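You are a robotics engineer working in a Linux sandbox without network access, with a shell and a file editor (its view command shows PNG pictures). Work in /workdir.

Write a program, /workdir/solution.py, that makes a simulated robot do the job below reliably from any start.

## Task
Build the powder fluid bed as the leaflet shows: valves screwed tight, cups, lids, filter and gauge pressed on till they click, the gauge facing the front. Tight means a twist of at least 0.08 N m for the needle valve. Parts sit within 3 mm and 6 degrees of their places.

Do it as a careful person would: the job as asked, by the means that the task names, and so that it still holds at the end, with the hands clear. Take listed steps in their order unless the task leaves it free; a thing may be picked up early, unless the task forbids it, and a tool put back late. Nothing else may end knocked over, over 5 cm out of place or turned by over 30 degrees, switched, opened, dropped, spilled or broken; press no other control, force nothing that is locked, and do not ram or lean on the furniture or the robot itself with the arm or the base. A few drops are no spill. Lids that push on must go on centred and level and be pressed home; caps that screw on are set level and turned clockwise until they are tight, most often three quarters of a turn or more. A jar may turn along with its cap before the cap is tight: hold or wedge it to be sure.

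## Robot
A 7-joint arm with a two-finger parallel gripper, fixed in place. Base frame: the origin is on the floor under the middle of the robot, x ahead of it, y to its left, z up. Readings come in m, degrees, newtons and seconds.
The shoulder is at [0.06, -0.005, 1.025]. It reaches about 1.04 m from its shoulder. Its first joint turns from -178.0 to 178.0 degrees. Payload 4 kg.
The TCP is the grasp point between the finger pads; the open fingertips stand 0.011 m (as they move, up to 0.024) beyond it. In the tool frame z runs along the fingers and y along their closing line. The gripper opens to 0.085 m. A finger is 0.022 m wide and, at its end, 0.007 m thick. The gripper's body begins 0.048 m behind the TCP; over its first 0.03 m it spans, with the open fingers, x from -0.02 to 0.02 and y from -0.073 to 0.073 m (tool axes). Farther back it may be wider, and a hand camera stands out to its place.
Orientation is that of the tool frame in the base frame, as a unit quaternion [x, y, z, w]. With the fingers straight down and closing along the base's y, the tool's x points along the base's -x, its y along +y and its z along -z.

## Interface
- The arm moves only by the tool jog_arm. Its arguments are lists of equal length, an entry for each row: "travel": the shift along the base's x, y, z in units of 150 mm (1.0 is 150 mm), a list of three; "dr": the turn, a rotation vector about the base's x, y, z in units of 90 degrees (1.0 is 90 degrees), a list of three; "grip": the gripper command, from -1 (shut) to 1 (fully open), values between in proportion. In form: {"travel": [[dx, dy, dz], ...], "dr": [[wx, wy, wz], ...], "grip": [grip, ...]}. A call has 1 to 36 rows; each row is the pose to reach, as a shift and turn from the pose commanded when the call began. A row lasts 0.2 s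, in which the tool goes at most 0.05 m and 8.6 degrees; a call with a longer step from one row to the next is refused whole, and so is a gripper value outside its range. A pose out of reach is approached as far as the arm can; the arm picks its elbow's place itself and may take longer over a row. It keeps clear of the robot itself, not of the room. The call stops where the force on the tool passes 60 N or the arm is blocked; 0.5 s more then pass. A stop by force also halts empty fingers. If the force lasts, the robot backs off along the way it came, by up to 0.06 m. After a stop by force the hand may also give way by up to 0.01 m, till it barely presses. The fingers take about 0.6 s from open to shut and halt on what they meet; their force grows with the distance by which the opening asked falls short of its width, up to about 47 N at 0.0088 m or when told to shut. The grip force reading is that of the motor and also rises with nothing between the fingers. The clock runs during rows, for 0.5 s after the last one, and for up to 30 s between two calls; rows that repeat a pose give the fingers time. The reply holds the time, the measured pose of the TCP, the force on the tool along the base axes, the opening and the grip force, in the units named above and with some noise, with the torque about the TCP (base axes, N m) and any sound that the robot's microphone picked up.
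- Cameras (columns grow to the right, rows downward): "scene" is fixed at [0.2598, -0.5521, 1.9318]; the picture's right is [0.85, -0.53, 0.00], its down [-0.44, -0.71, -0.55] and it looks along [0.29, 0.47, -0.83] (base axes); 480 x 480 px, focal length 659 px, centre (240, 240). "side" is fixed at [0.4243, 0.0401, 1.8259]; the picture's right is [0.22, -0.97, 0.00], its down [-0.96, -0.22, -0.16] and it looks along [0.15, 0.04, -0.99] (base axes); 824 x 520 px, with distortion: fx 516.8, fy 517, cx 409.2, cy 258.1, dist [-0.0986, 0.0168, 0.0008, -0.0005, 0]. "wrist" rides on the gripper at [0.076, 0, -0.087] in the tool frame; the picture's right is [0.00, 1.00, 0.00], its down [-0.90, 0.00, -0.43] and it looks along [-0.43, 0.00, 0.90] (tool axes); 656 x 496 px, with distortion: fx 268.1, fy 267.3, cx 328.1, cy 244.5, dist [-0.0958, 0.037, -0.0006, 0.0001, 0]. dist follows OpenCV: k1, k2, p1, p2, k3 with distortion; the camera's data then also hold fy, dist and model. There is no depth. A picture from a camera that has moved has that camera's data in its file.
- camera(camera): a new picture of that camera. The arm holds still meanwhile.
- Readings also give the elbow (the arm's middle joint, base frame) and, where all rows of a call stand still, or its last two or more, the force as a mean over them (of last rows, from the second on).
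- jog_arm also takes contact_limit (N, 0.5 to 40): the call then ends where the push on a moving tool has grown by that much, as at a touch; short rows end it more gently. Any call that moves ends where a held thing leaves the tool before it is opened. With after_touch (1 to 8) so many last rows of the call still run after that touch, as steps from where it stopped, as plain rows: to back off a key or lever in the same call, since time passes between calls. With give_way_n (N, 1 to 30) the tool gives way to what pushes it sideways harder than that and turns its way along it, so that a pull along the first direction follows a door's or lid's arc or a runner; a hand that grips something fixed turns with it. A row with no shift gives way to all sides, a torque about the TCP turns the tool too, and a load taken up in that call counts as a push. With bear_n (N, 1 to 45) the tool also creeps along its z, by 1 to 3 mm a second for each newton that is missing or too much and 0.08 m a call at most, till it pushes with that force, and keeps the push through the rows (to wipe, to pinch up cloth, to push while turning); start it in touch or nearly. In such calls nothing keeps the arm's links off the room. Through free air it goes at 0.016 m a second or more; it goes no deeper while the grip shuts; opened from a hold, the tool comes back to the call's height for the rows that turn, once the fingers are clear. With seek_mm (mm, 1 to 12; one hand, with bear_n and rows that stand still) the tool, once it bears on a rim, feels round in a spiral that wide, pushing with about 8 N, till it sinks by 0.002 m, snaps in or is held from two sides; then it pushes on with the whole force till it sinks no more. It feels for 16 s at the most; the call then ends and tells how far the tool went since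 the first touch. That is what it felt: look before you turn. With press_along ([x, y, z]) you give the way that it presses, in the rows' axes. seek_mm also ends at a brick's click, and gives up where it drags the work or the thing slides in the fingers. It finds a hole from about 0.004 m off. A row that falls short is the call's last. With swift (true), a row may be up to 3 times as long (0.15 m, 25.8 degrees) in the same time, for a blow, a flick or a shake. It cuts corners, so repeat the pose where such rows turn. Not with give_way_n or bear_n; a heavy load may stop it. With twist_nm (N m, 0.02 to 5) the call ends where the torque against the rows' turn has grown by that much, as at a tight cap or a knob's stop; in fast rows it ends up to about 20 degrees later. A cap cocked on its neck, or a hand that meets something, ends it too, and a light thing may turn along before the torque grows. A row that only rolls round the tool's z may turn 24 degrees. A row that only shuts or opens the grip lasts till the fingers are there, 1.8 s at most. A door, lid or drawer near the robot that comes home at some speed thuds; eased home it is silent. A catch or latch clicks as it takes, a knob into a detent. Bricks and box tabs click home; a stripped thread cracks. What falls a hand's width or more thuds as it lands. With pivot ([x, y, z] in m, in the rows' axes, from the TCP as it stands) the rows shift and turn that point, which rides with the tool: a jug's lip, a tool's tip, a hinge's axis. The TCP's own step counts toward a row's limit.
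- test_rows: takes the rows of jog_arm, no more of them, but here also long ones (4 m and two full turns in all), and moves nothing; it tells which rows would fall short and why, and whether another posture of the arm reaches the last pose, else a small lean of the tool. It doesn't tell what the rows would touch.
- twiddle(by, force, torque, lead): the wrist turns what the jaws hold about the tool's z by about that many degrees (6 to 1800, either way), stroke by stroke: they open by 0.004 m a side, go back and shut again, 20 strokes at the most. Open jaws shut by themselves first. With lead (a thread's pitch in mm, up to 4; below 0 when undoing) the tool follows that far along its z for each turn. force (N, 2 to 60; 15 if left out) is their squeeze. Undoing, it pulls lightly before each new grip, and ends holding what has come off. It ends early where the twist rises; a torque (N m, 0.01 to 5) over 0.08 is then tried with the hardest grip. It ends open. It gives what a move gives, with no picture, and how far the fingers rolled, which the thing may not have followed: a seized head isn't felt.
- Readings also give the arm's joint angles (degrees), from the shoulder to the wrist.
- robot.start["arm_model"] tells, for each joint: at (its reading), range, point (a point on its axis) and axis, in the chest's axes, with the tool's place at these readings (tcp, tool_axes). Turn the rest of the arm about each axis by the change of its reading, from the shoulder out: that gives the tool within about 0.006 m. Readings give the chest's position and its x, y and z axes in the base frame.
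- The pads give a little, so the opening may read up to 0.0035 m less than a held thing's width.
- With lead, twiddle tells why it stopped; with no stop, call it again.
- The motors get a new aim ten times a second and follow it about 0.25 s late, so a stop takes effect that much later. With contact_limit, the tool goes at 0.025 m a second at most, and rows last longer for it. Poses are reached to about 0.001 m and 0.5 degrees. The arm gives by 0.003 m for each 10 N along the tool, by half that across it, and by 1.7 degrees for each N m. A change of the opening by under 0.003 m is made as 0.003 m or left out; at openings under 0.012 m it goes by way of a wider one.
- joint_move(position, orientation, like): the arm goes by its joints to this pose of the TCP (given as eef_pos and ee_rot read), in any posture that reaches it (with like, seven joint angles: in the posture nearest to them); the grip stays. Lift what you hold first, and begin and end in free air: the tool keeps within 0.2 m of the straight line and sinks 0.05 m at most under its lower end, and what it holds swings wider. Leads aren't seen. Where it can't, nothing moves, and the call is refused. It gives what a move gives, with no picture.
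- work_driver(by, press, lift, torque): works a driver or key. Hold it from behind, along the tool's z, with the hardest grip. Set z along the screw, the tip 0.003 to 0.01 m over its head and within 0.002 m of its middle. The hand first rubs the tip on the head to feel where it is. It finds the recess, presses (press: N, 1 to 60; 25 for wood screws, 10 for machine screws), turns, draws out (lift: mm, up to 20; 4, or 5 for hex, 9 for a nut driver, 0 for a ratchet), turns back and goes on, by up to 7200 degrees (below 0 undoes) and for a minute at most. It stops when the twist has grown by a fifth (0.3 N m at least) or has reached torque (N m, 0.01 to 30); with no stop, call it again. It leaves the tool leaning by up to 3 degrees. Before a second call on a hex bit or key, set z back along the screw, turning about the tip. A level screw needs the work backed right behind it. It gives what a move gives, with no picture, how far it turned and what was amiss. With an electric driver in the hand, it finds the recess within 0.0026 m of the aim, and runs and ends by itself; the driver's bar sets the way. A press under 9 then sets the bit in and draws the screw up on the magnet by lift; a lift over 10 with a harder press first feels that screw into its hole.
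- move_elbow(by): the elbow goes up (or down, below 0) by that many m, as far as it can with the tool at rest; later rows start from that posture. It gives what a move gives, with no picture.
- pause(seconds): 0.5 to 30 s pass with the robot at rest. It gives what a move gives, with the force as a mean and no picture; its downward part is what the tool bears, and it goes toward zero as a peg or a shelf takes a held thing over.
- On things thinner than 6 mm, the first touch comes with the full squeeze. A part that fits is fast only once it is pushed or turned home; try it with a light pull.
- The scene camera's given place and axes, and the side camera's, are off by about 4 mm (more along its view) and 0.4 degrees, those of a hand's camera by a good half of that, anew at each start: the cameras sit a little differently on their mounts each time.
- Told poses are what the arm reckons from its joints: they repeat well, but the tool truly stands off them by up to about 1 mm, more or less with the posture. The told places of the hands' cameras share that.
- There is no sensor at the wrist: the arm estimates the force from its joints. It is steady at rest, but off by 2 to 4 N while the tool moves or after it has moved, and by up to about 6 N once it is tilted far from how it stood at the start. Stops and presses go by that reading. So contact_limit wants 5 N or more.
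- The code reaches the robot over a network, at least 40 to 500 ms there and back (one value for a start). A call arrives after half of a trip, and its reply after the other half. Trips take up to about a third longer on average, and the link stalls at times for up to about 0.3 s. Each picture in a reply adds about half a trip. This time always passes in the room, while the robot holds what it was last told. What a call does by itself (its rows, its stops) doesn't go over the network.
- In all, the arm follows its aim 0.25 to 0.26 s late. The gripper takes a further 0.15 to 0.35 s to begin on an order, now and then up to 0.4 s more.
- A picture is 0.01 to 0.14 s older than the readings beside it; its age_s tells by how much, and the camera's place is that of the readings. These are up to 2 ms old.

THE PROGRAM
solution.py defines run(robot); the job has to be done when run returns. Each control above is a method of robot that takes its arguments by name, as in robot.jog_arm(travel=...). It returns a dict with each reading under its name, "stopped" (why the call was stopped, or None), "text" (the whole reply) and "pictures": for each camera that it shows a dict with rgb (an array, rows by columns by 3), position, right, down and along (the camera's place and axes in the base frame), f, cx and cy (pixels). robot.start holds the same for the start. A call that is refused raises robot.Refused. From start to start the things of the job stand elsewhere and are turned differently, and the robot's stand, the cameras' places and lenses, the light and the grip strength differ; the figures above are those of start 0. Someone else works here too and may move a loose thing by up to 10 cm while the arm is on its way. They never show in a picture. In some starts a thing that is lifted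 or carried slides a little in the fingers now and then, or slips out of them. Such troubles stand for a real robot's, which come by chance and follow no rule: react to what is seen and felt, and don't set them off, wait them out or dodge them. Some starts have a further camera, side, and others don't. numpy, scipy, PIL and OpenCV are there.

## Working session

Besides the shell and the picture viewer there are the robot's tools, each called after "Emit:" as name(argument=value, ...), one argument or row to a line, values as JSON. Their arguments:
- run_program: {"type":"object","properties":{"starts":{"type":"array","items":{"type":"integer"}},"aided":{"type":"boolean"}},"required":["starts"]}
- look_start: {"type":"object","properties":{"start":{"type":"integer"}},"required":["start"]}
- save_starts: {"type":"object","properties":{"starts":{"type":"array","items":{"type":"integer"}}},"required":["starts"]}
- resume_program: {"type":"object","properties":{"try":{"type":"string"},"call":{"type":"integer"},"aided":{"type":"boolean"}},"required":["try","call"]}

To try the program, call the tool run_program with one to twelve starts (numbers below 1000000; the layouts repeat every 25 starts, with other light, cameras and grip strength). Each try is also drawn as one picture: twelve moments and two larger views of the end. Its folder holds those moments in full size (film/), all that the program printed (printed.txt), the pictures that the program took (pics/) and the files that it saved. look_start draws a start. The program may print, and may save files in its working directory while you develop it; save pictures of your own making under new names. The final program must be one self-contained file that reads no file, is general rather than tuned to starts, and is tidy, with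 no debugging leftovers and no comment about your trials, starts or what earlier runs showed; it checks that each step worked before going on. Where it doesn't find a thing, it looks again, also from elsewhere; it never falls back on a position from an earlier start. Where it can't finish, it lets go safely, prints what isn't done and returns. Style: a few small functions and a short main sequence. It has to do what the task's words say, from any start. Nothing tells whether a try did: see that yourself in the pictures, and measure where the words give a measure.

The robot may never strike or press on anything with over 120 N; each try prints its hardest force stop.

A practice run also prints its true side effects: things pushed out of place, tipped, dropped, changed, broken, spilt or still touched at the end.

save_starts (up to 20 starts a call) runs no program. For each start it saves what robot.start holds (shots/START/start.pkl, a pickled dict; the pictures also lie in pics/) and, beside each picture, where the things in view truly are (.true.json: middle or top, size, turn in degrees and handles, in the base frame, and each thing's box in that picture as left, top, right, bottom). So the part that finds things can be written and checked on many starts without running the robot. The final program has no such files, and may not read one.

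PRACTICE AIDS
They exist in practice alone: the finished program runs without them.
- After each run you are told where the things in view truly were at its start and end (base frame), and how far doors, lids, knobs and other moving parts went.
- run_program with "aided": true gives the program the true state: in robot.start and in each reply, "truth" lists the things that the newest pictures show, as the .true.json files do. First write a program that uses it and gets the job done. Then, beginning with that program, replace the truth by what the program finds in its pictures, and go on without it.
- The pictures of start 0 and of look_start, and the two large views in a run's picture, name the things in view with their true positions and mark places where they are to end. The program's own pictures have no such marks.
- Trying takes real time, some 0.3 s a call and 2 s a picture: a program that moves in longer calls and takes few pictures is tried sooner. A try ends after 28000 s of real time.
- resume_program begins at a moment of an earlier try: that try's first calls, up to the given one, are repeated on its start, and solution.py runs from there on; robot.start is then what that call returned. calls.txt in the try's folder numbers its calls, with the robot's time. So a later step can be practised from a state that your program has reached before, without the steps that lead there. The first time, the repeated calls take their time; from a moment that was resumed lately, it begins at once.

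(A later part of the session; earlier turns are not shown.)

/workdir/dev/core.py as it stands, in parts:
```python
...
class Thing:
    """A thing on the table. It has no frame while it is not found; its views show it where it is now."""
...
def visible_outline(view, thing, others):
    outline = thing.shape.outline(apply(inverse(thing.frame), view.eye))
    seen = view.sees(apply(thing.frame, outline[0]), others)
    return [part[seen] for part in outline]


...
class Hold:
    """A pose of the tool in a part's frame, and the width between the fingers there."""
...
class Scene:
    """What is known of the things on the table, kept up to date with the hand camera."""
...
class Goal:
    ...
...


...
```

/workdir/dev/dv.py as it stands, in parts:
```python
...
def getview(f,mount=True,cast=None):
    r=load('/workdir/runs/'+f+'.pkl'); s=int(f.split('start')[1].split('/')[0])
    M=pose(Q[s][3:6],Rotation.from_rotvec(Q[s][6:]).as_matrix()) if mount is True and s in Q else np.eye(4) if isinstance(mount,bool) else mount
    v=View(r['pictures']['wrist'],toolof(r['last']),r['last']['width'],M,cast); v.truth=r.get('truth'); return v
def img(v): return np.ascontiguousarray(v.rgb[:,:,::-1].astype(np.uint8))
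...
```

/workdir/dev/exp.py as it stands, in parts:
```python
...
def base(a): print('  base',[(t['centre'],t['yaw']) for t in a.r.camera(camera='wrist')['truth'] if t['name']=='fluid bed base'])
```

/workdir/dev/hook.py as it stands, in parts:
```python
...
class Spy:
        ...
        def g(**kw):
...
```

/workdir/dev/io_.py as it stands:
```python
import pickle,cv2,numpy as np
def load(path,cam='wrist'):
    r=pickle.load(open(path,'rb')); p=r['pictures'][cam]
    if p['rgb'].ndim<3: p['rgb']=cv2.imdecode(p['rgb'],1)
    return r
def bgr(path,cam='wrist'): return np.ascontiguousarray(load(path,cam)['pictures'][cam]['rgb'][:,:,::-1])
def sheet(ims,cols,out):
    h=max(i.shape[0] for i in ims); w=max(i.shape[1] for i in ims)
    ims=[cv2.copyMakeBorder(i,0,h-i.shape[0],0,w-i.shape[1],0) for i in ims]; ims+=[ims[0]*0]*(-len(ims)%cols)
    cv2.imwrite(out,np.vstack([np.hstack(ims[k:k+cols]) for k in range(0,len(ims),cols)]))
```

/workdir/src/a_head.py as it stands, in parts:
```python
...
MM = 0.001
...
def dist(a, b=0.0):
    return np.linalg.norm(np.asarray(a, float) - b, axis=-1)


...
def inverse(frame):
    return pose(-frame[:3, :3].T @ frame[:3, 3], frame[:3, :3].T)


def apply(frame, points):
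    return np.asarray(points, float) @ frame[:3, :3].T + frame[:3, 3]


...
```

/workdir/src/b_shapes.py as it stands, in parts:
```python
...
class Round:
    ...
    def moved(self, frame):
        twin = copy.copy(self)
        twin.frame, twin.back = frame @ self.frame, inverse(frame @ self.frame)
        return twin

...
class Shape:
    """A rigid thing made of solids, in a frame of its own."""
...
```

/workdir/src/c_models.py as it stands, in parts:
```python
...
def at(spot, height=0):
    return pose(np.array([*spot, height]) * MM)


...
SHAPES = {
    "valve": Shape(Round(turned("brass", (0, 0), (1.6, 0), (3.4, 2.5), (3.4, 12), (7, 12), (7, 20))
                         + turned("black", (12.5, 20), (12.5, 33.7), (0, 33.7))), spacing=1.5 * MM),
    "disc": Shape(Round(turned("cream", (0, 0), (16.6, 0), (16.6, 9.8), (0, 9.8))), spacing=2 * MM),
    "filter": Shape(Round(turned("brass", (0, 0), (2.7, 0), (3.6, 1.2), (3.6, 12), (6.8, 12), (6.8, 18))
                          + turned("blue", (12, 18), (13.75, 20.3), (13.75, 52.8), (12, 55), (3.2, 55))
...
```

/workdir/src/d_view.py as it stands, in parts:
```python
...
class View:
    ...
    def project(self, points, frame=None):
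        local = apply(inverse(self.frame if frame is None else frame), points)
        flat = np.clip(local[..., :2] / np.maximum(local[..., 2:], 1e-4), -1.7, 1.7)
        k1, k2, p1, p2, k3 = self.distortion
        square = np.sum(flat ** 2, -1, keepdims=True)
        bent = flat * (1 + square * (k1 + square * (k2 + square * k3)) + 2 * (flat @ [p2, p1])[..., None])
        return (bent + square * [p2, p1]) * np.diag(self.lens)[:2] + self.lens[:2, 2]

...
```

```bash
def pitched(frame, pitch, opening, depth):
    """A tool pose that points down the frame's z, pitched about its y, with the fingertips so far past its origin."""
    return frame @ spin(Y, 180 + pitch) @ pose(Z * (depth - fingertip(opening)))


@lru_cache(maxsize=None)
def holds_of(name):
    """All ways to hold a part at which the hand touches it with the pads alone."""
    holds, points = [], SHAPES[name].points[::2]
    for frame, width, depths, cost in JAWS[name.split()[-1]]:
        hand = hand_shape(round(width) + 5)
        for pitch, (rank, depth) in itertools.product(PITCHES, enumerate(depths)):
            grasp = pitched(frame, pitch, width * MM, depth * MM)
            if (depth >= 3.4 * np.sin(np.radians(pitch)) ** 2 - 1 and (cost < 3 or pitch in (0, 180))
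                    and hand.distance(apply(inverse(grasp), points)).min() > MM):
                holds.append(Hold(grasp, width * MM, cost + 0.6 * rank + (angle(grasp[:3, 2], -Z) / 60) ** 2))
    return holds


def variants(part, frame, step=15):
    """The frames of a round part that look alike, starting with one whose y is level."""
    if part.kind == "gauge":
        return frame[None]
    start = np.degrees(np.arctan2(frame[2, 1], frame[2, 0])) if abs(frame[2, 2]) < 0.99 else 0
    return np.array([frame @ spin(Z, start - turn) for turn in range(0, 360, step)])


def backed(tool):
    return tool @ pose(-APPROACH * Z)


class Surroundings:
    """What the hand has to keep clear of around a spot."""

    def __init__(self, things, spot):
        self.things = [thing for thing in things if not thing.small]
        cloud = np.vstack([thing.skin for thing in things])
        span, order = dist(cloud, spot), np.arange(len(cloud))
        self.cloud = cloud[(span < 0.06) | (span < 0.2) & (order % 5 == 0) | (cloud[:, 2] > 0.87) & (span < 0.4)]
        kit = np.vstack([thing.skin for thing in self.things])
        self.sides = kit[:, 1].min() - 0.12, kit[:, 1].max() + 0.12

    def awkwardness(self, tools, hover=0.91):
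        """A cost for each pose, endless where the arm cannot take it or hover over it."""
        above = tools.copy()
        above[..., 2, 3] = np.maximum(tools[..., 2, 3] + APPROACH, hover)
        lean, wrist_y = angle(tools[..., :3, 2], -Z), tools[..., 1, 3] - WRIST_TO_TCP * tools[..., 1, 2]
        load = np.maximum(strain(tools), strain(above))
        fine = (load < 0.95) & (lean < 62) & (self.sides[0] < wrist_y) & (wrist_y < self.sides[1])
        return np.where(fine, 1.5 * load ** 2 + (lean / 45) ** 2 + 0.3 * (roll_of(tools) / 120) ** 2, np.inf)

    def clearance(self, tool, opening):
        hand = hand_shape(round(opening / MM))
        corners = apply(tool, corners_of(hand))
        gap = corners[:, 2].min() - TABLE
        if gap > 0:
            local = apply(inverse(tool), self.cloud)
            local = local[(local[:, 2] < 0.035) & (np.abs(local[:, 1]) < 0.09) & (np.abs(local[:, 0] - 0.02) < 0.1)]
            gap = min(gap, hand.distance(local).min(initial=1))
        if gap > 0:
            gap = min([gap] + [thing.distance(corners).min() for thing in self.things])
        return gap

    def tightness(self, tool, opening):
        gap = self.clearance(tool, opening)
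        return 4 * max(0, 1 - gap / (7 * MM)) ** 2 if gap > 1.2 * MM else np.inf


@dataclass
class Goal:
    """Where to put a part: a seat in the frame of a host, or without one a free place."""
    host: Thing
    seat: np.ndarray

    @property
    def frame(self):
        return self.host.frame @ self.seat if self.host else self.seat


class Site:
    """A place of a part, and the best way to have each hold on it there."""

    def __init__(self, scene, part, goal, holds=None):
        self.goal, self.holds, self.known = goal, holds or holds_of(part.name), {}
        frame = shifted(goal.frame, 2 * MM * Z * bool(goal.host))
        self.frames = variants(part, frame)
        self.around = Surroundings(scene.others(part), part.at(frame).middle)
        self.tools = self.frames[None] @ np.array([hold.grasp for hold in self.holds])[:, None]
        self.costs = self.around.awkwardness(self.tools)
        self.bounds = self.costs.min(1)

    def best(self, index):
        """The cost, the part's turn about its own axis and the opening for one of the holds."""
        if index not in self.known:
            best, width = (np.inf, None, None), self.holds[index].width
            for k in np.argsort(self.costs[index]):
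                tool, cost = self.tools[index, k], self.costs[index, k]
                if cost >= best[0]:
                    break
                shut = self.around.tightness(tool, width)
                for room, extra in ROOMS:
                    if cost + extra + shut < best[0]:
                        opening = min(width + 2 * room, FULL_OPENING)
                        total = cost + extra + max(shut, self.around.tightness(tool, opening))
                        if total < best[0]:
                            best = total, pose(axes=self.goal.frame[:3, :3].T @ self.frames[k][:3, :3]), opening
            self.known[index] = best
        return self.known[index]


@dataclass
class Move:
    """How to grip a part and where to take it."""
    cost: float
    part: Thing = None
    hold: Hold = None
    turn: np.ndarray = None
    opening: float = 0.0
    goal: Goal = None


def transfer(part, start, end, limit=np.inf):
    best = Move(limit)
    own = np.array([hold.cost for hold in start.holds])
    bounds = own + start.bounds + end.bounds
    for index in np.argsort(bounds):
        if bounds[index] >= best.cost:
            break
        cost, turn, opening = start.best(index)
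        if own[index] + cost + end.bounds[index] < best.cost:
            cost += own[index] + end.best(index)[0]
            if cost < best.cost:
                best = Move(cost, part, start.holds[index], turn, opening, end.goal)
    return best


def route(part, start, stops, end, depth, limit=np.inf):
    """The first move on the cheapest way with at most so many stops, with the cost of the whole way."""
    best = transfer(part, start, end, limit)
    for stop in sorted(stops, key=lambda s: (s.bounds + end.bounds).min()) if depth else ():
        if best.cost < GOOD_ENOUGH + depth * (DETOUR + 2) and best.goal is not end.goal:
            break
        first = transfer(part, start, stop, best.cost - DETOUR)
        rest = first.part and route(part, stop, stops, end, depth - 1, best.cost - DETOUR - first.cost)
        if rest and rest.part:
            best = replace(first, cost=first.cost + DETOUR + rest.cost)
    return best


def free_spots(scene, part, count=3):
    """Roomy spots within easy reach, on the table between the kit's things or on a board."""
    things = scene.others(part)
    hull = cv2.convexHull(np.vstack([t.skin[:, :2] for t in things if t.kind in ("base", "board")]).astype(np.float32))
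    cloud, rated, spots = np.vstack([thing.skin[::4] for thing in things]), [], []
    for x, y in itertools.product(np.arange(0.4, 0.85, 0.015), np.arange(-0.5, 0.5, 0.015)):
        if cv2.pointPolygonTest(hull, (x, y), True) > 0.035:
            inside = [(np.abs(apply(inverse(t.frame), [x, y, 0])[:2]) < 0.065).all() for t in things if t.kind == "board"]
            level = TABLE + BOARD_TOP * MM * any(inside)
            room = dist(cloud[cloud[:, 2] > level + 3 * MM, :2], [x, y]).min()
            if room > part.shape.radius + 3 * MM:
                rated.append((min(room, 0.075) - 0.2 * abs(dist([x, y], SHOULDER[:2]) - 0.56), np.array([x, y, level])))
    for _, spot in sorted(rated, key=lambda entry: -entry[0]):
        if len(spots) < count and all(dist(spot, other) > 0.07 for other in spots):
            spots.append(spot)
    return spots


def stops_for(scene, part):
    """Places where a part can wait to be gripped anew."""
    goals = [Goal(None, resting(part, spin(Z, heading) @ rest, spot, spot[2]))
             for spot in free_spots(scene, part) for rest in SET_DOWN[part.kind]
             for heading in ((0,) if rest is UPRIGHT else range(0, 360, 45))]
    if part.kind in ("valve", "filter", "gauge") and scene.rack.frame is not None:
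        holes = [Goal(scene.rack, at(spot, RACK_TOP - STEM) @ spin(Z, heading))
                 for spot in RACK_HOLES for heading in range(0, 360, 45 if part.kind == "gauge" else 360)]
        goals += [hole for hole in holes if all(other.distance(part.at(hole.frame).skin[::5]).min() > 5 * MM
                                                for other in scene.others(part) if other.small)]
    return [Site(scene, part, goal) for goal in goals]


def next_move(scene, pairs):
    """The best move toward bringing one of the parts to its goal: direct, by way of stops, or clearing the way."""
    sites = [(part, Site(scene, part, Goal(None, part.frame)), Site(scene, part, goal)) for part, goal in pairs]
    best, stops = Move(np.inf), {}
    for depth, limit in enumerate((np.inf, GOOD_ENOUGH + DETOUR, 99)):
        for part, start, end in sites if not depth or best.cost > limit else ():
            if depth and part not in stops:
                stops[part] = stops_for(scene, part)
            move = route(part, start, stops.get(part, ()), end, depth, best.cost)
            best = move if move.part else best
    loose = [thing for thing in scene.others() if thing.small]
    gaps = [(other.distance(part.skin[::5]).min(), other) for part, _ in pairs for other in loose if other is not part]
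    for gap, other in sorted(gaps, key=lambda entry: entry[0]):
        if not best.part and gap < 0.04:
            start = Site(scene, other, Goal(None, other.frame))
            moves = [transfer(other, start, stop) for stop in stops_for(scene, other)
                     if dist(stop.goal.frame[:3, 3], other.middle) > 0.07]
            best = min(moves + [best], key=lambda move: move.cost)
    return best
E
cat > src/j_act.py <<'E'


# ---------------------------------------------------------------- handling parts

TOUCH, GRIP_PUSH, FULL_PUSH = 6, 22, 45  # newtons
PRESS_SPOTS = {"cup": (72, 39), "lid": (11.6, 25), "filter": (55, 12), "gauge": (64.7, 0)}  # height and opening in mm
SNAP_GAP, VALVE_GAP, VALVE_TURNS = 1 * MM, 4 * MM, 3


def take(scene, move):
    """Goes to the part, looking on the way, grips it and lifts it. Fails if something has moved meanwhile."""
    arm, part, grasp = scene.arm, move.part, move.turn @ move.hold.grasp
    scene.go(scene.raised(arm.tool))
    arm.grip(move.opening)
    scene.travel(scene.raised(backed(part.frame @ grasp)))
    if not scene.look(part):
        return False
    scene.go(backed(part.frame @ grasp))
    if not scene.look(part):
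        return False
    tool = part.frame @ grasp
    arm.settle(backed(tool))
    arm.shift(tool[:3, 3] - arm.tool[:3, 3], step=5 * MM, contact_limit=TOUCH)
    if dist(arm.tool[:3, 3], tool[:3, 3]) > 4 * MM:
        raise Mishap(f"the fingers met something on the way to the {part.name}")
    arm.grip(0)
    if abs(arm.width - move.hold.width + 1.5 * MM) > 4 * MM:
        arm.grip(move.opening)
        raise Mishap(f"the fingers did not get the {part.name}")
    measured = shifted(tool, (arm.tool[:3, 3] - tool[:3, 3]) @ tool[:3, 2] * tool[:3, 2])
    scene.held, scene.origin, part.views = part, arm.tool, ()
    scene.hold = Hold(inverse(part.frame @ move.turn) @ measured, arm.width)
    arm.shift(20 * MM * Z, step=5 * MM)
    return True


def hover(scene, goal):
    """Carries the held part to just over its goal; gives the tool's pose at the goal and the opening to let go."""
    part, gap = scene.held, (ENTRY[scene.held.kind] * bool(goal.host) + 5) * MM * Z
    for _ in range(4):
        if goal.host and goal.host.frame is None:
            scene.find()
        if goal.host and goal.host.frame is None:
            break
        cost, turn, opening = Site(scene, part, goal, [scene.hold]).best(0)
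        if np.isinf(cost):
            break

        def aim():
            return goal.frame @ turn @ scene.hold.grasp

        scene.travel(scene.raised(shifted(aim(), gap)))
        if scene.look(goal.host):
            scene.go(shifted(aim(), gap + 3 * MM * Z))
            if scene.look(goal.host):
                scene.arm.settle(shifted(aim(), gap))
                return aim(), opening
    raise Mishap(f"there is no way to set the {part.name} down there")


def lower(scene, goal, tool):
    """Lowers the held part until it touches; where it lands on the rim of its seat, feels for the way in."""
    arm, kind = scene.arm, scene.held.kind
    stuck = (0.5 * ENTRY[kind] + 1) * MM + 0.5 * VALVE_GAP * (kind == "valve") if goal.host else np.inf
    arm.shift((tool[2, 3] - arm.tool[2, 3] - 2.5 * MM) * Z, step=3 * MM, contact_limit=TOUCH)
    if arm.tool[2, 3] - tool[2, 3] > stuck:
        arm.bear_down(8)
    if arm.tool[2, 3] - tool[2, 3] > stuck:
        arm.bear_down(12, seek_mm=4)
    return arm.tool[2, 3] - tool[2, 3] < stuck


def let_go(scene, opening):
    arm, part = scene.arm, scene.held
    part.frame = arm.tool @ inverse(scene.hold.grasp)
    arm.grip(opening)
    scene.held = None
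    arm.shift(-APPROACH * arm.tool[:3, 2], step=7 * MM)


def put(scene, goal):
    """Sets the held part down at its goal, with a push where it has to click."""
    arm, part = scene.arm, scene.held
    for _ in range(3):
        tool, opening = hover(scene, goal)
        if lower(scene, goal, tool):
            if goal.host is scene.base and part.kind in PRESS_SPOTS and not arm.snaps:
                arm.bear_down(GRIP_PUSH if angle(tool[:3, 2], -Z) < 25 else 10, give_way_n=3)
            let_go(scene, opening)
            if goal.host:
                part.frame = shifted(goal.frame, VALVE_GAP * Z * (part.kind == "valve" and goal.host is scene.base))
            scene.look(part)
            return
        arm.shift(20 * MM * Z, step=5 * MM)
    raise Mishap(f"the {part.name} does not go in")


def press_home(scene, part, goal):
    """Presses on a part from above with the fingertips until it clicks."""
    arm, (height, opening) = scene.arm, np.array(PRESS_SPOTS[part.kind]) * MM
    touches = [pitched(pose(height * Z), pitch, opening, 0) @ pose(11 * MM * X * np.sign(pitch))
               for pitch in np.arange(-45, 46, 7.5)]
    touches = np.array([spin(Z, turn) @ touch for turn in range(0, 360, 15) for touch in touches])
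    around = Surroundings(scene.others(part), part.middle)
    costs = around.awkwardness(goal.frame @ touches, hover=0.89) + angle(touches[:, :3, 2], -Z) / 15
    touch = next((touches[k] for k in np.argsort(costs)
                  if np.isfinite(costs[k]) and around.clearance(goal.frame @ touches[k], opening) > 4 * MM), None)
    if touch is None:
        raise Mishap(f"the hand cannot get at the top of the {part.name}")
    scene.go(scene.raised(arm.tool))
    arm.grip(opening)
    scene.travel(shifted(goal.frame @ touch, 25 * MM * Z))
    if scene.look(scene.base):
        arm.settle(shifted(goal.frame @ touch, 8 * MM * Z))
        arm.shift(-12 * MM * Z, step=3 * MM, contact_limit=TOUCH)
        for newtons in (20, 32, FULL_PUSH):
            if not arm.snaps:
                arm.bear_down(newtons, give_way_n=3)
        if not arm.snaps:
            arm.shift(-3 * MM * Z, step=0.5 * MM)
        arm.shift(APPROACH * Z, step=7 * MM)
    return arm.snaps > 0


def stroke_for(scene, valve, goal, opening):
    """A hold on the valve, in the seat's frame, from which the hand can turn it far, and by how many degrees."""
    around, best = Surroundings(scene.others(valve), valve.middle), (0, None, 0)
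    turns = np.array([spin(Z, -turn) for turn in range(0, 360, 10)])
    for pitch in sorted(np.arange(-37.5, 38, 7.5), key=abs):
        grasps = turns @ pitched(at((0, 0), 27), pitch, 25 * MM, 5 * MM)
        costs = around.awkwardness(goal.frame @ grasps, hover=0)
        fine = [cost < 2 and around.clearance(goal.frame @ grasp, opening) > 3 * MM for cost, grasp in zip(costs, grasps)]
        for first in range(len(fine)):
            degrees = 10 * min((fine[first:] + fine[:first] + [False]).index(False) - 1, 28)
            best = max(best, (degrees - 2 * abs(pitch), grasps[first], degrees), key=lambda entry: entry[0])
        if best[2] > 160:
            break
    if best[1] is None:
        raise Mishap("the hand cannot turn the valve")
    return best[1:]


def screw_tight(scene, valve, goal):
    """Turns a valve clockwise, stroke by stroke, until it resists twice running."""
    arm, opening, sink = scene.arm, 37 * MM, VALVE_GAP / (360 * VALVE_TURNS)
    grasp, sweep = stroke_for(scene, valve, goal, opening)
    total, swept, refusals = 0, 0, 0

    def aim(degrees, lift=0):
        return goal.frame @ pose(Z * (lift + max(VALVE_GAP - sink * total, 0))) @ spin(Z, -degrees) @ grasp

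    scene.go(scene.raised(arm.tool))
    arm.grip(opening)
    scene.travel(aim(0, APPROACH))
    if not scene.look(scene.base):
        return False
    arm.settle(aim(0, APPROACH))
    if not arm.shift(-APPROACH * Z, step=5 * MM, contact_limit=TOUCH):
        raise Mishap("the fingers met something on the way to the valve")
    while refusals < 2 and total < 360 * (VALVE_TURNS + 1):
        if sweep - swept < 40:
            scene.go(*(aim(degrees) for degrees in np.arange(swept, 0, -7)), aim(0))
            swept = 0
        arm.settle(aim(swept))
        arm.grip(0)
        if arm.width < 20 * MM:
            raise Mishap("the fingers did not get the valve")
        before, step = arm.tool, 8 if total + sweep - swept < 360 * VALVE_TURNS - 20 else 4
        degrees = np.arange(step, sweep - swept + 1, step)[:36]
        free = arm.jog(np.outer(degrees, -sink * Z), np.outer(degrees, -Z), twist_nm=0.2,
                       pivot=((goal.frame - arm.tool)[:3, 3] * [1, 1, 0]).tolist())
        arm.grip(opening)
        turned_by = (20 - rotation_between(before, arm.tool)[2]) % 360 - 20
        total, swept = total + turned_by, swept + turned_by
        refusals = 0 if free else 1 + refusals * (turned_by < 35)
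    arm.shift(APPROACH * Z, step=7 * MM)
    valve.frame, valve.views = goal.frame, ()
    return refusals > 1 or total > 360 * VALVE_TURNS


def recover(scene):
    """After a mishap: sets down what is still held where it came from, and takes the hand up and clear."""
    arm, part = scene.arm, scene.held
    arm.shift(-20 * MM * arm.tool[:3, 2] if not part else 20 * MM * Z, step=5 * MM)
    if part and arm.width > 3 * MM:
        scene.hold = replace(scene.hold, width=arm.width)
        with suppress(Mishap):
            scene.travel(scene.raised(scene.origin))
            arm.shift(scene.origin[:3, 3] - arm.tool[:3, 3] - 3 * MM * Z, step=5 * MM, contact_limit=TOUCH)
    if part:
        let_go(scene, min(scene.hold.width + 12 * MM, FULL_OPENING))
        scene.lose(part)
    arm.follow(between(arm.tool, scene.raised(arm.tool)))
    arm.unwind()
E
cat > src/k_main.py <<'E'


# ---------------------------------------------------------------- the job

STEPS = (
    [("valve", at(spot, PORT_TOP - STEM)) for spot in VALVE_PORTS],
    [("disc", at(spot, 46)) for spot in SOCKETS.values()],
    [(f"{hue} cup", at(spot, 34)) for hue, spot in SOCKETS.items()],
    [(f"{hue} lid", at(spot, 100)) for hue, spot in SOCKETS.items()],
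    [(name, at(spot, PORT_TOP - STEM)) for name, spot in PORTS.items()],
)


def sits_at(part, goal):
    """Whether a part is in its seat, though perhaps not yet screwed or pressed home."""
    off = inverse(goal.frame) @ part.frame
    turn = dist(rotation_between(np.eye(4), off)) if part.kind == "gauge" else angle(off[:3, 2], Z)
    return dist(off[:2, 3]) < 2.2 * MM and off[2, 3] < (7 if part.kind == "valve" else 3.5) * MM and turn < 7


def fasten(scene, part, goal):
    if part.kind == "valve":
        return screw_tight(scene, part, goal)
    return part.kind == "disc" or scene.arm.snaps > 0 or press_home(scene, part, goal)


def advance(scene, seats):
    """Does the next thing for one step of the leaflet, and strikes off the seat if that completes it."""
    if scene.last_seen or any(thing.name in ["base"] + [name for name, _ in seats] for thing in scene.missing()):
        scene.find()
    pairs = [(part, Goal(scene.base, seat)) for name, seat in seats for part in scene.others() if part.name == name]
    if scene.base.frame is None or not pairs:
        raise Mishap("not found: " + ", ".join(thing.name for thing in scene.missing()))
    for part, goal in pairs:
        if sits_at(part, goal):
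            if fasten(scene, part, goal):
                scene.attach(part, goal.seat)
                seats[:] = [entry for entry in seats if entry[1] is not goal.seat]
            return
    move = next_move(scene, [(part, goal) for part, goal in pairs if part.kind not in ("valve", "disc") or goal.seat is seats[0][1]])
    if not move.part:
        raise Mishap("no way to grip the " + " or the ".join(sorted({part.name for part, _ in pairs})))
    scene.arm.snaps = 0
    if take(scene, move):
        put(scene, move.goal)


def do_step(scene, step):
    """Works at one step of the leaflet; gives the seats that it could not fill."""
    seats, tries = list(step), 0
    while seats and tries < 12:
        count = len(seats)
        try:
            advance(scene, seats)
        except Mishap as mishap:
            print(f"Trying again: {mishap}.")
            recover(scene)
            tries += 1
        tries = tries + 1 if len(seats) == count else 0
    return seats


def run(robot):
    scene = Scene(Arm(robot))
    scene.arm.unwind()
    scene.survey()
    for number, step in enumerate(STEPS):
        left = do_step(scene, step)
        if left:
            print("Not done: " + ", ".join(name for name, _ in left + sum(STEPS[number + 1:], [])))
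            break
    else:
        print("The fluid bed is built.")
    scene.travel(leaning([0.5, 0, 1.0], 10))
E
python3 - <<'E'
import sys,re; sys.path.insert(0,'/workdir/dev')
from ed import sub
sub('src/a_head.py','from dataclasses','from contextlib import suppress\nfrom dataclasses')
E
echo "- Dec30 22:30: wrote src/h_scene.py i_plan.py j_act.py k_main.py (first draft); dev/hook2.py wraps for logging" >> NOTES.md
cat > dev/hook2.py <<'E'
_TN={'valve':'needle valve','disc':'porous disc','cup':'powder cup','lid':'cup lid','filter':'air filter','gauge':'air gauge','base':'fluid bed base','leaflet':'fluid bed leaflet','rack board':'valve and lid board','cup board':'cup and disc board'}
_S={}
def _say(*a): _S['spy'].say(*a)
def _err(t):
    c=[u for u in _S.get('truth') or [] if u['name']==_TN.get(t.name,_TN.get(t.kind))]
    if not c or t.frame is None: return ''
    u=min(c,key=lambda u:dist(u['centre'],t.middle)); m=t.middle if t.kind!='base' else apply(t.frame,[0,0,.025])
    return f"err{((m-u['centre'])*1000).round(1).tolist()} tilt {angle(t.frame[:3,2],Z):.0f}/{u['tilt']}"
def _d(t): return f"{t.name} {(t.middle*1000).round(1).tolist()}" if t.frame is not None else t.name+' NONE'
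def _wrap(owner,name,after=None,before=None):
    f=owner[name] if isinstance(owner,dict) else getattr(owner,name)
    def g(*a,**k):
        t=_tm.process_time(); b=before(*a,**k) if before else None; r=f(*a,**k); _S[name]=_S.get(name,0)+_tm.process_time()-t
        if after: after(r,_tm.process_time()-t,b,*a,**k)
        return r
    owner.__setitem__(name,g) if isinstance(owner,dict) else setattr(owner,name,g)
def _dump(s):
    _pk.dump(dict(mount=s.mount,cast=s.cast,things=[(t.name,t.frame) for t in s.things],held=s.held and s.held.name,hold=s.hold and (s.hold.grasp,s.hold.width),seats=_S.setdefault('seats',[]),calls=_S['spy'].calls),open(f"s{_S['spy'].n-1:03d}.pkl",'wb'))
_G=globals(); _agr=agreement
def agreement(*a): _S['agr']=r=_agr(*a); return r
def _tr(r,dt,b,s,t,v):
    a=np.round(_S['agr'],2).tolist() if _S['agr'] else None
    if a and a[2]>=(.6 if t.small else .4) and (r>.0025 or a[0]<(.65 if t.small else .5) or a[1]<.4): _say(f'   track {b} moved {r*1000:.1f} agr {a}',_err(t))
_wrap(Scene,'track',_tr,lambda s,t,v:(_S.__setitem__('agr',None),_d(t))[1])
_wrap(Scene,'look',lambda r,dt,b,s,f:(_say(f'  look {r} {dt:.1f}s',*( (_d(f),_err(f)) if f else ())),_dump(s)))
_wrap(Scene,'measure_hold',lambda r,dt,b,s,v:_say('  hold',s.held.name,'shift(tool)',((inverse(s.hold.grasp)-inverse(b))@np.r_[s.held.shape.middle,1]*1000)[:3].round(1).tolist(),'rot',rotation_between(inverse(b),inverse(s.hold.grasp)).round(1).tolist(),np.round(_agr(s.held,[v],()),2).tolist(),_err(s.held)),lambda s,v:s.hold.grasp)
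def _se(r,dt,b,s,v):
    _say(f'SEARCH {dt:.0f}s mount',(s.mount[:3,3]*1000).round(1))
    for t in b: _say('   ',_d(t),np.round(_agr(t,t.views,s.others(t)),2).tolist() if t.frame is not None else '',_err(t))
    _dump(s)
_wrap(Scene,'search',_se,lambda s,v:s.missing())
_wrap(Scene,'attach',lambda r,dt,b,s,p,seat:(_say('ATTACH',p.name),_S.setdefault('seats',[]).append((p.name,seat))))
_wrap(_G,'next_move',lambda m,dt,b,s,p:_say(f'PLAN {dt:.1f}s cost {m.cost:.1f}',*((_d(m.part),f'pitch {angle(m.hold.grasp[:3,2],-Z):.0f} w{m.hold.width*1000:.0f} open {m.opening*1000:.0f} holdcost {m.hold.cost:.1f} ->',m.goal.host and m.goal.host.name,(m.goal.frame[:3,3]*1000).round().tolist(),f'tilt {angle(m.goal.frame[:3,2],Z):.0f}') if m.part else ())))
_wrap(_G,'lower',lambda r,dt,b,s,g,t:_say(f'LOWER {s.held.name} {r} gap {((s.arm.tool-t)[:3,3]*1000).round(1).tolist()} lean {angle(t[:3,2],-Z):.0f} roll {roll_of(t):.0f}'))
_wrap(_G,'stroke_for',lambda r,dt,b,*a:_say(f'STROKE {dt:.1f}s pitch {angle(r[0][:3,2],-Z):.0f} sweep {r[1]}'))
for _n in('take','press_home','screw_tight'): _wrap(_G,_n,lambda r,dt,b,*a,_n=_n:_say(_n.upper(),r))
_wrap(_G,'recover',None,lambda s:_say('RECOVER',repr(__import__('sys').exc_info()[1])))
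_wrap(_G,'sits_at',lambda r,dt,b,p,g:dist(p.frame[:3,3],g.frame[:3,3])<.02 and _say('SITS',r,p.name,((inverse(g.frame)@p.frame)[:3,3]*1000).round(1).tolist(),f'{angle(p.frame[:3,2],Z):.0f}'))
_run=run
def run(robot):
    _S['spy']=spy=Spy(robot)
    try: _run(spy)
    finally: _say('CPU',round(_tm.process_time()),{k:round(v) for k,v in _S.items() if isinstance(v,float)},'rss',__import__('resource').getrusage(0).ru_maxrss>>10); print('cpu',round(_tm.process_time()),'calls',spy.calls,'t',spy.last['time'])
E
sed -i "s/                q=_cp.deepcopy(r);/                _S['truth']=r.get('truth'); q=_cp.deepcopy(r);/" dev/hook.py
python3 build.py dev/hook.py dev/hook2.py; cd dev; cat > t_plan.py <<'E'
from dv import *
from t_find import err
def one(s):
    run=f'011_start{s}'; t0=time.time(); V=views(run,range(14),pickle.load(open(f'/workdir/runs/{run}/mount2.pk','rb'))); T=truths(V[:5])
    sc=Scene(None); sc.search(V[:5]+V[9:11]+V[12:13]); out=[f'== {s} {time.time()-t0:.0f}s']
    pickle.dump([(t.name,t.frame) for t in sc.things],open(f'/workdir/runs/{run}/things.pk','wb'))
    for t in sc.things:
        e=t.frame is not None and err(t,T)
        if not e or dist(e[0])>3 or not t.small: out.append(f'  {t.name} '+(f"{e[0].round(1)} {np.round(agreement(t,t.views,sc.others(t)),2)} yaw {np.degrees(np.arctan2(t.frame[1,0],t.frame[0,0])):.0f}/{e[2]['yaw']}" if e else 'none'))
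    return '\n'.join(out)
if __name__=='__main__':
    import multiprocessing as mp
    for r in mp.Pool(2).imap(one,[int(a) for a in sys.argv[1:]]): print(r,flush=True)
E
time python3 t_plan.py 33 44
```

```text
== 33 50s
  base [-1.8  0.  -0. ] [0.84 0.73 1.  ] yaw -93/-93.0
  leaflet [-33.2   1.1  -0. ] [0.81 0.7  0.54] yaw -91/-91.0
  rack board [-1.5  0.9  0.7] [0.78 0.63 0.75] yaw -95/-95.0
  cup board [-2.3 -0.4 -0. ] [0.8  0.85 0.75] yaw -80/-80.0
== 44 49s
  base [-0.1  1.2  0. ] [0.85 0.78 1.  ] yaw 139/139.0
  leaflet [-31.3   3.5  -0. ] [0.93 0.71 0.44] yaw -97/-97.0
  rack board [-0.2  1.3  0.7] [0.8  0.56 0.77] yaw -90/-90.0
  cup board [ 0.1  1.1 -0. ] [0.78 0.81 0.69] yaw -103/-103.0
real	0m51.518s
user	1m37.687s
sys	0m1.160s
```

Emit:
run_program(
  starts=[18],
  aided=true,
)

```text
start 18: the program ran to its end; ended at 444 s after 209 calls; force stops 0; side effects: none; picture: runs/012_start18/film.png
truly, at the start (base frame, m): fluid bed base middle [0.579, 0.094, 0.765], turned 161.0 degrees; porous disc middle [0.466, 0.439, 0.763], turned 2.0 degrees; porous disc middle [0.467, 0.373, 0.763], turned 2.0 degrees; porous disc middle [0.469, 0.307, 0.763], turned 2.0 degrees; powder cup middle [0.605, 0.316, 0.788], turned -88.0 degrees; cup lid middle [0.562, -0.28, 0.765], turned -126.0 degrees; needle valve middle [0.541, -0.19, 0.772], turned -126.0 degrees; powder cup middle [0.602, 0.436, 0.788], turned -88.0 degrees; cup lid middle [0.523, -0.333, 0.765], turned -126.0 degrees; needle valve middle [0.506, -0.238, 0.772], turned -126.0 degrees; powder cup middle [0.543, 0.375, 0.788], turned -88.0 degrees; cup lid middle [0.601, -0.226, 0.765], turned -126.0 degrees; needle valve middle [0.47, -0.287, 0.772], turned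 -126.0 degrees; air gauge middle [0.599, -0.362, 0.787], turned -126.0 degrees; air filter middle [0.652, -0.289, 0.788], turned -126.0 degrees; valve and lid board middle [0.561, -0.278, 0.753], turned -126.0 degrees
truly, at the end (base frame, m): fluid bed base middle [0.579, 0.094, 0.765], turned 161.0 degrees; porous disc middle [0.466, 0.439, 0.763], turned 2.0 degrees; porous disc middle [0.467, 0.373, 0.763], turned 2.0 degrees; porous disc middle [0.469, 0.307, 0.763], turned 2.0 degrees; powder cup middle [0.605, 0.316, 0.788], turned -88.0 degrees; cup lid middle [0.562, -0.28, 0.765], turned -126.0 degrees; needle valve middle [0.607, 0.115, 0.781], turned -114.0 degrees; powder cup middle [0.602, 0.436, 0.788], turned -88.0 degrees; cup lid middle [0.523, -0.333, 0.765], turned -126.0 degrees; needle valve middle [0.672, 0.082, 0.781], turned 91.0 degrees; powder cup middle [0.543, 0.375, 0.788], turned -88.0 degrees; cup lid middle [0.601, -0.226, 0.765], turned -126.0 degrees; needle valve middle [0.644, 0.114, 0.783], turned -92.0 degrees; air gauge middle [0.599, -0.362, 0.787], turned -126.0 degrees; air filter middle [0.652, -0.289, 0.788], turned -126.0 degrees; valve and lid board middle [0.561, -0.278, 0.753], turned -126.0 degrees
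solution.py:765: RuntimeWarning: divide by zero encountered in divide
  return unit(out - np.sum(out * pointing, -1, keepdims=True) / (1 - pointing[..., 2:]) * (pointing - Z))
solution.py:765: RuntimeWarning: invalid value encountered in multiply
  return unit(out - np.sum(out * pointing, -1, keepdims=True) / (1 - pointing[..., 2:]) * (pointing - Z))
Trying again: no way to grip the valve.
Trying again: no way to grip the valve.
Trying again: no way to grip the valve.
Trying again: no way to grip the valve.
Trying again: no way to grip the valve.
Trying again: no way to grip the valve.
Not done: valve, valve, disc, disc, disc, purple cup, orange cup, green cup, purple lid, orange lid, green lid, filter, gauge
cpu 112 calls 209 t 444.2
```

```bash
cd /workdir/runs/012_start18; cut -c1-210 log.txt | sed 's/ j\[[^]]*\]//' | sed -n 28,135p
```

```text
#28 pic 12
SEARCH 52s mount [1.9 0.1 0. ]
    rack board [560.0, -277.6, 753.7] [0.81, 0.65, 0.77] 
    cup board [534.2, 374.9, 749.0] [0.81, 0.83, 0.72] 
    filter [651.7, -288.6, 788.0] [0.91, 0.71, 1.0] err[-0.3, 0.4, -0.0] tilt 0/0
    gauge [597.7, -361.5, 787.1] [0.88, 0.77, 1.0] err[-1.3, 0.5, 0.1] tilt 0/0
    valve [505.5, -237.0, 772.2] [0.95, 0.82, 1.0] err[-0.5, 1.0, 0.2] tilt 0/0
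    disc [464.4, 439.5, 761.8] [0.93, 0.89, 1.0] err[-1.6, 0.5, -1.2] tilt 0/0
    valve [470.1, -285.4, 771.9] [0.92, 0.8, 1.0] err[0.1, 1.6, -0.1] tilt 0/0
    disc [468.0, 307.1, 762.6] [0.93, 0.89, 1.0] err[-1.0, 0.1, -0.4] tilt 0/0
    valve [540.8, -188.3, 772.5] [0.95, 0.74, 1.0] err[-0.2, 1.7, 0.5] tilt 0/0
    disc [465.9, 373.2, 771.4] [0.73, 0.83, 1.0] err[-1.1, 0.2, 8.4] tilt 0/0
    purple cup [603.8, 316.8, 789.0] [0.93, 0.81, 1.0] err[-1.2, 0.8, 1.0] tilt 0/0
    purple lid [561.7, -279.1, 764.8] [0.93, 0.95, 1.0] err[-0.3, 0.9, -0.2] tilt 0/0
    orange cup [600.8, 437.0, 788.0] [0.91, 0.79, 1.0] err[-1.2, 1.0, 0.0] tilt 0/0
    orange lid [522.6, -332.5, 765.2] [0.95, 0.98, 1.0] err[-0.4, 0.5, 0.2] tilt 0/0
    green cup [542.3, 375.6, 788.0] [0.91, 0.84, 1.0] err[-0.7, 0.6, 0.0] tilt 0/0
    green lid [600.9, -225.9, 764.5] [0.95, 0.99, 1.0] err[-0.1, 0.1, -0.5] tilt 0/0
PLAN 0.2s cost 0.0 valve [505.5, -237.0, 772.2] pitch 0 w25 open 41 holdcost 0.0 -> base [643.0, 115.0, 766.0] tilt 0
#29 jog_a1 t102 p[579.0,95.9,895.3] F[0.0,0.0,-1.2] Tz0.01 w85.2  
#30 jog_a2 t104 p[579.0,95.9,895.3] F[0.0,0.1,-1.1] Tz0.0 w40.8  
#31 jog_a20 t108 p[518.0,-178.8,868.8] F[-0.1,0.7,-0.9] Tz-0.08 w40.8  
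#32 jog_a5 t110 p[506.1,-237.3,863.1] F[2.1,-0.3,0.5] Tz-0.02 w40.8  
#33 pic 13
  look True 0.8s valve [505.7, -237.4, 771.9] err[-0.3, 0.6, -0.1] tilt 0/0
#34 jog_a1 t112 p[505.4,-237.2,833.7] F[-0.1,-1.5,0.8] Tz0.1 w40.8  
#35 pic 14
  look True 0.6s valve [505.0, -237.4, 771.8] err[-1.0, 0.6, -0.2] tilt 0/0
#36 jog_a1 t114 p[504.9,-237.9,835.2] F[-0.3,-1.4,1.4] Tz0.09 w40.8  
#37 jog_a1 t115 p[505.6,-237.2,833.4] F[0.3,-1.4,-1.2] Tz0.03 w40.8  
#38 jog_a1 t116 p[504.3,-237.2,834.4] F[-0.1,-0.3,-2.1] Tz0.0 w40.8  
#39 jog_a1 t117 p[504.7,-237.6,833.2] F[0.7,0.3,-1.3] Tz0.0 w40.8  
#40 jog_a1 t118 p[505.7,-237.2,834.5] F[0.6,0.3,-2.0] Tz-0.05 w40.8  
#41 jog_a8 t120 p[504.7,-237.4,798.5] F[0.1,-1.0,-0.3] Tz0.06 w40.8 {'contact_limit': 6} 
#42 jog_a2 t122 p[504.7,-237.4,798.8] F[0.1,-1.2,0.1] Tz0.06 w25.9  
#43 jog_a5 t123 p[504.9,-237.6,819.7] F[0.5,-0.8,-2.3] Tz0.0 w25.9  
TAKE True
#44 jog_a16 t127 p[642.5,115.5,884.0] F[-0.2,-1.3,-1.3] Tz-0.08 w25.9  
#45 pic 15
  hold valve shift(tool) [0.8, -0.3, -6.3] rot [0.1, -26.7, 0.1] [0.9, 0.98, 0.97] err[-0.8, 0.1, 6.3] tilt 27/0
  look True 0.6s base [578.0, 94.5, 765.1] err[-1.0, 0.5, 0.1] tilt 0/0
#46 jog_a4 t130 p[632.7,112.2,821.8] F[1.3,-0.6,-0.5] Tz0.11 w25.9  
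#47 pic 16
  hold valve shift(tool) [0.1, -0.5, -0.4] rot [0.0, -0.8, 0.0] [0.95, 1.0, 0.97] err[-3.6, -0.0, 6.1] tilt 1/27
  look True 0.4s base [577.8, 94.9, 764.9] err[-1.2, 0.9, -0.1] tilt 0/0
#48 jog_a1 t131 p[632.9,113.2,816.8] F[1.8,-0.4,0.0] Tz0.06 w25.9  
#49 jog_a1 t132 p[632.8,111.9,817.4] F[1.4,-2.3,0.4] Tz0.2 w25.9  
#50 jog_a1 t133 p[633.7,112.4,817.4] F[1.5,-1.9,-0.9] Tz0.19 w25.9  
#51 jog_a1 t134 p[632.0,113.2,817.9] F[1.5,-1.7,-0.6] Tz0.21 w25.9  
#52 jog_a1 t135 p[632.9,112.2,816.6] F[2.4,-2.1,0.0] Tz0.25 w25.9  
#53 jog_a7 t137 p[633.8,112.3,816.0] F[2.1,-1.4,-0.4] Tz0.17 w25.9 {'contact_limit': 6} ['stopped in row 4: the force on the tool changed by as much as was aske']
#54 jog_a10 t139 p[638.2,113.0,808.6] F[6.9,-1.3,6.3] Tz0.22 w25.9 {'bear_n': 8} 
LOWER valve True gap [5.4, 0.5, 8.2] lean 28 roll -0
#55 jog_a2 t141 p[638.2,113.1,808.6] F[0.6,-2.0,0.7] Tz0.23 w42.5  
#56 jog_a5 t143 p[616.7,108.1,832.8] F[2.7,-1.5,-0.5] Tz0.21 w42.5  
#57 pic 17
   track valve [642.7, 115.3, 786.8] moved 2.9 agr [0.69, 0.96, 1.0] err[-9.0, -0.7, 0.8] tilt 0/53
  look True 0.3s valve [640.2, 114.3, 783.5] err[-8.8, -0.7, -2.5] tilt 0/53
SITS False valve [2.1, 1.7, 0.7] 0
PLAN 0.1s cost 0.0 valve [640.2, 114.3, 783.5] pitch 0 w25 open 41 holdcost 0.0 -> base [643.0, 115.0, 766.0] tilt 0
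#58 jog_a1 t144 p[615.9,108.0,865.7] F[1.4,-0.5,0.0] Tz0.15 w42.5  
#59 jog_a2 t146 p[616.1,108.2,865.5] F[1.5,-0.2,0.2] Tz0.12 w42.5  
#60 jog_a7 t148 p[640.5,115.0,863.5] F[0.8,-1.6,-0.1] Tz0.01 w42.5  
#61 pic 18
   track valve [640.2, 114.3, 783.5] moved 2.7 agr [0.58, 0.74, 1.0] err[-6.1, -0.2, -2.5] tilt 0/53
  look True 0.5s valve [643.4, 114.9, 782.9] err[-5.6, -0.1, -3.1] tilt 0/53
#62 jog_a1 t150 p[643.6,115.1,845.4] F[1.5,-1.3,-0.1] Tz0.0 w42.5  
#63 pic 19
   track valve [643.4, 114.9, 782.9] moved 0.8 agr [0.6, 0.72, 1.0] err[-5.6, -0.1, -3.1] tilt 0/53
  look True 0.5s valve [642.4, 114.4, 782.7] err[-6.6, -0.6, -3.3] tilt 0/53
#64 jog_a1 t151 p[642.3,113.8,845.0] F[1.2,-1.7,-0.5] Tz0.03 w42.5  
#65 jog_a1 t152 p[642.3,114.4,844.4] F[1.3,-1.3,-0.2] Tz-0.03 w42.5  
#66 jog_a1 t153 p[643.3,114.2,845.4] F[0.5,-2.7,-0.2] Tz-0.08 w42.5  
#67 jog_a1 t154 p[642.4,114.9,844.2] F[0.3,-2.1,-0.3] Tz-0.07 w42.5  
#68 jog_a1 t155 p[641.9,114.2,845.6] F[0.7,-1.6,-1.0] Tz-0.11 w42.5  
#69 jog_a8 t157 p[642.1,114.0,809.7] F[0.7,0.4,0.4] Tz0.05 w42.5 {'contact_limit': 6} 
#70 jog_a2 t159 p[642.1,114.1,810.0] F[0.6,0.3,0.6] Tz0.05 w25.9  
#71 jog_a5 t161 p[642.0,115.0,829.6] F[0.8,-0.4,-1.2] Tz0.03 w25.9  
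TAKE True
#72 jog_a4 t162 p[642.9,114.8,885.5] F[0.6,-0.6,-1.8] Tz0.03 w25.9  
#73 pic 20
  hold valve shift(tool) [-6.8, -0.3, 15.8] rot [-0.0, 8.6, 0.0] [0.56, 0.7, 0.97] err[-13.6, -2.3, -19.7] tilt 9/54
  look True 0.5s base [577.9, 94.6, 764.9] err[-1.1, 0.6, -0.1] tilt 0/0
#74 jog_a2 t164 p[655.9,117.3,844.8] F[-0.7,-0.5,0.2] Tz-0.01 w25.9  
#75 pic 21
  hold valve shift(tool) [-2.5, -0.2, 4.3] rot [0.1, -0.5, -0.0] [0.51, 0.7, 0.98] err[-19.0, -3.3, -20.8] tilt 0/45
  look True 0.4s base [577.9, 95.3, 764.8] err[-1.1, 1.3, -0.2] tilt 0/0
#76 jog_a1 t166 p[658.3,118.6,845.1] F[-0.1,0.6,-1.2] Tz0.03 w25.9  
#77 jog_a7 t168 p[658.1,117.7,825.1] F[0.3,0.4,-1.1] Tz0.08 w25.9 {'contact_limit': 6} 
LOWER valve True gap [-0.3, -0.6, -3.2] lean 8 roll -0
#78 jog_a2 t169 p[658.1,117.7,825.4] F[0.3,0.5,-0.9] Tz0.08 w42.5  
#79 jog_a6 t171 p[663.1,119.3,860.4] F[-0.3,-1.6,-1.1] Tz-0.09 w42.5  
#80 pic 22
   track valve [642.8, 115.6, 786.6] moved inf agr [0.19, 0.28, 0.98] 
  look False 0.5s valve NONE 
#81 jog_a13 t175 p[642.9,115.4,979.2] F[0.1,-1.2,-0.1] Tz0.02 w42.5  
#82 pic 23
#83 jog_a13 t179 p[643.0,115.3,980.8] F[1.0,-0.5,-0.3] Tz-0.06 w42.5  
#84 pic 24
#85 jog_a13 t183 p[642.7,116.2,979.9] F[-0.5,-0.7,-0.9] Tz-0.09 w42.5  
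#86 pic 25
SEARCH 4s mount [1.9 0.1 0. ]
    valve [671.2, 82.7, 781.4] [0.92, 0.86, 1.0] err[-0.8, 0.7, 0.4] tilt 180/180
PLAN 0.1s cost 0.0 valve [540.8, -188.3, 772.5] pitch 0 w25 open 41 holdcost 0.0 -> base [643.0, 116.0, 766.0] tilt 0
#87 jog_a1 t188 p[642.8,116.1,979.6] F[-0.5,-0.7,-1.0] Tz-0.1 w42.5  
#88 jog_a2 t189 p[642.7,116.1,979.6] F[-0.6,-0.7,-1.0] Tz-0.09 w42.5  
#89 jog_a14 t192 p[540.4,-188.6,863.1] F[0.3,0.1,-1.3] Tz0.04 w42.5  
#90 pic 26
```

```bash
cd /workdir/dev; cat >> dv.py <<'E'
def state(run,k):
    "view k of a run with the scene state saved with it"
    import os
    j=max(j for j in range(k+1) if os.path.exists(f'/workdir/runs/{run}/s{j:03d}.pkl')) if k>12 else 12
    S=pickle.load(open(f'/workdir/runs/{run}/s{j:03d}.pkl','rb')); v=getview(f'{run}/p{k:03d}',S['mount'],S['cast'])
    sc=Scene(None); sc.things=[Thing(n,f) for n,f in S['things']]; sc.base,sc.leaflet,sc.rack=sc.things[:3]; sc.mount,sc.cast=S['mount'],S['cast']
    if S['seats']: sc.base.shape=Shape(*sc.base.shape.solids,*(so.moved(seat) for n,seat in S['seats'] for so in SHAPES[n].solids),spacing=3*MM)
    if S['held']:
        sc.hold=Hold(*S['hold']); f=v.tool@inverse(sc.hold.grasp); sc.held=min((t for t in sc.things if t.name==S['held'] and t.frame is not None),key=lambda t:dist(t.frame[:3,3],f[:3,3]))
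    return v,sc
def crop(v,things,c,half=60,z=4,cols=((0,0,255),(0,255,0),(255,255,0)),occl=()):
    q=v.project(c).round().astype(int); im=cv2.resize(cv2.copyMakeBorder(img(v),*[half+400]*4,0)[q[1]+400:q[1]+400+2*half,q[0]+400:q[0]+400+2*half],None,fx=z,fy=z,interpolation=cv2.INTER_CUBIC)
    im=(255*(im/255.)**.7).astype(np.uint8)
    for i,t in enumerate(things):
        for a in v.project(apply(t.frame,visible_outline(v,t,[u for u in occl if u is not t])[0])): cv2.circle(im,tuple(((a-q+half+.5)*z-.5).round().astype(int)),1,cols[i%len(cols)],-1)
    return im
E
cat > /tmp/k.py <<'E'
import sys; sys.path.insert(0,'/workdir/dev')
from dv import *
v,sc=state('012_start18',15); h=sc.held; nom=h.at(v.tool@inverse(holds_of('valve')[0].grasp)); g=[x for x in holds_of('valve') if x.cost==0][0]; nom=h.at(v.tool@inverse(g.grasp))
sheet([crop(v,[],h.middle,55,4),crop(v,[nom],h.middle,55,4),crop(v,[h],h.middle,55,4)],3,'/workdir/v/a.png')
E
python3 /tmp/k.py
```

```text
(no output)
```

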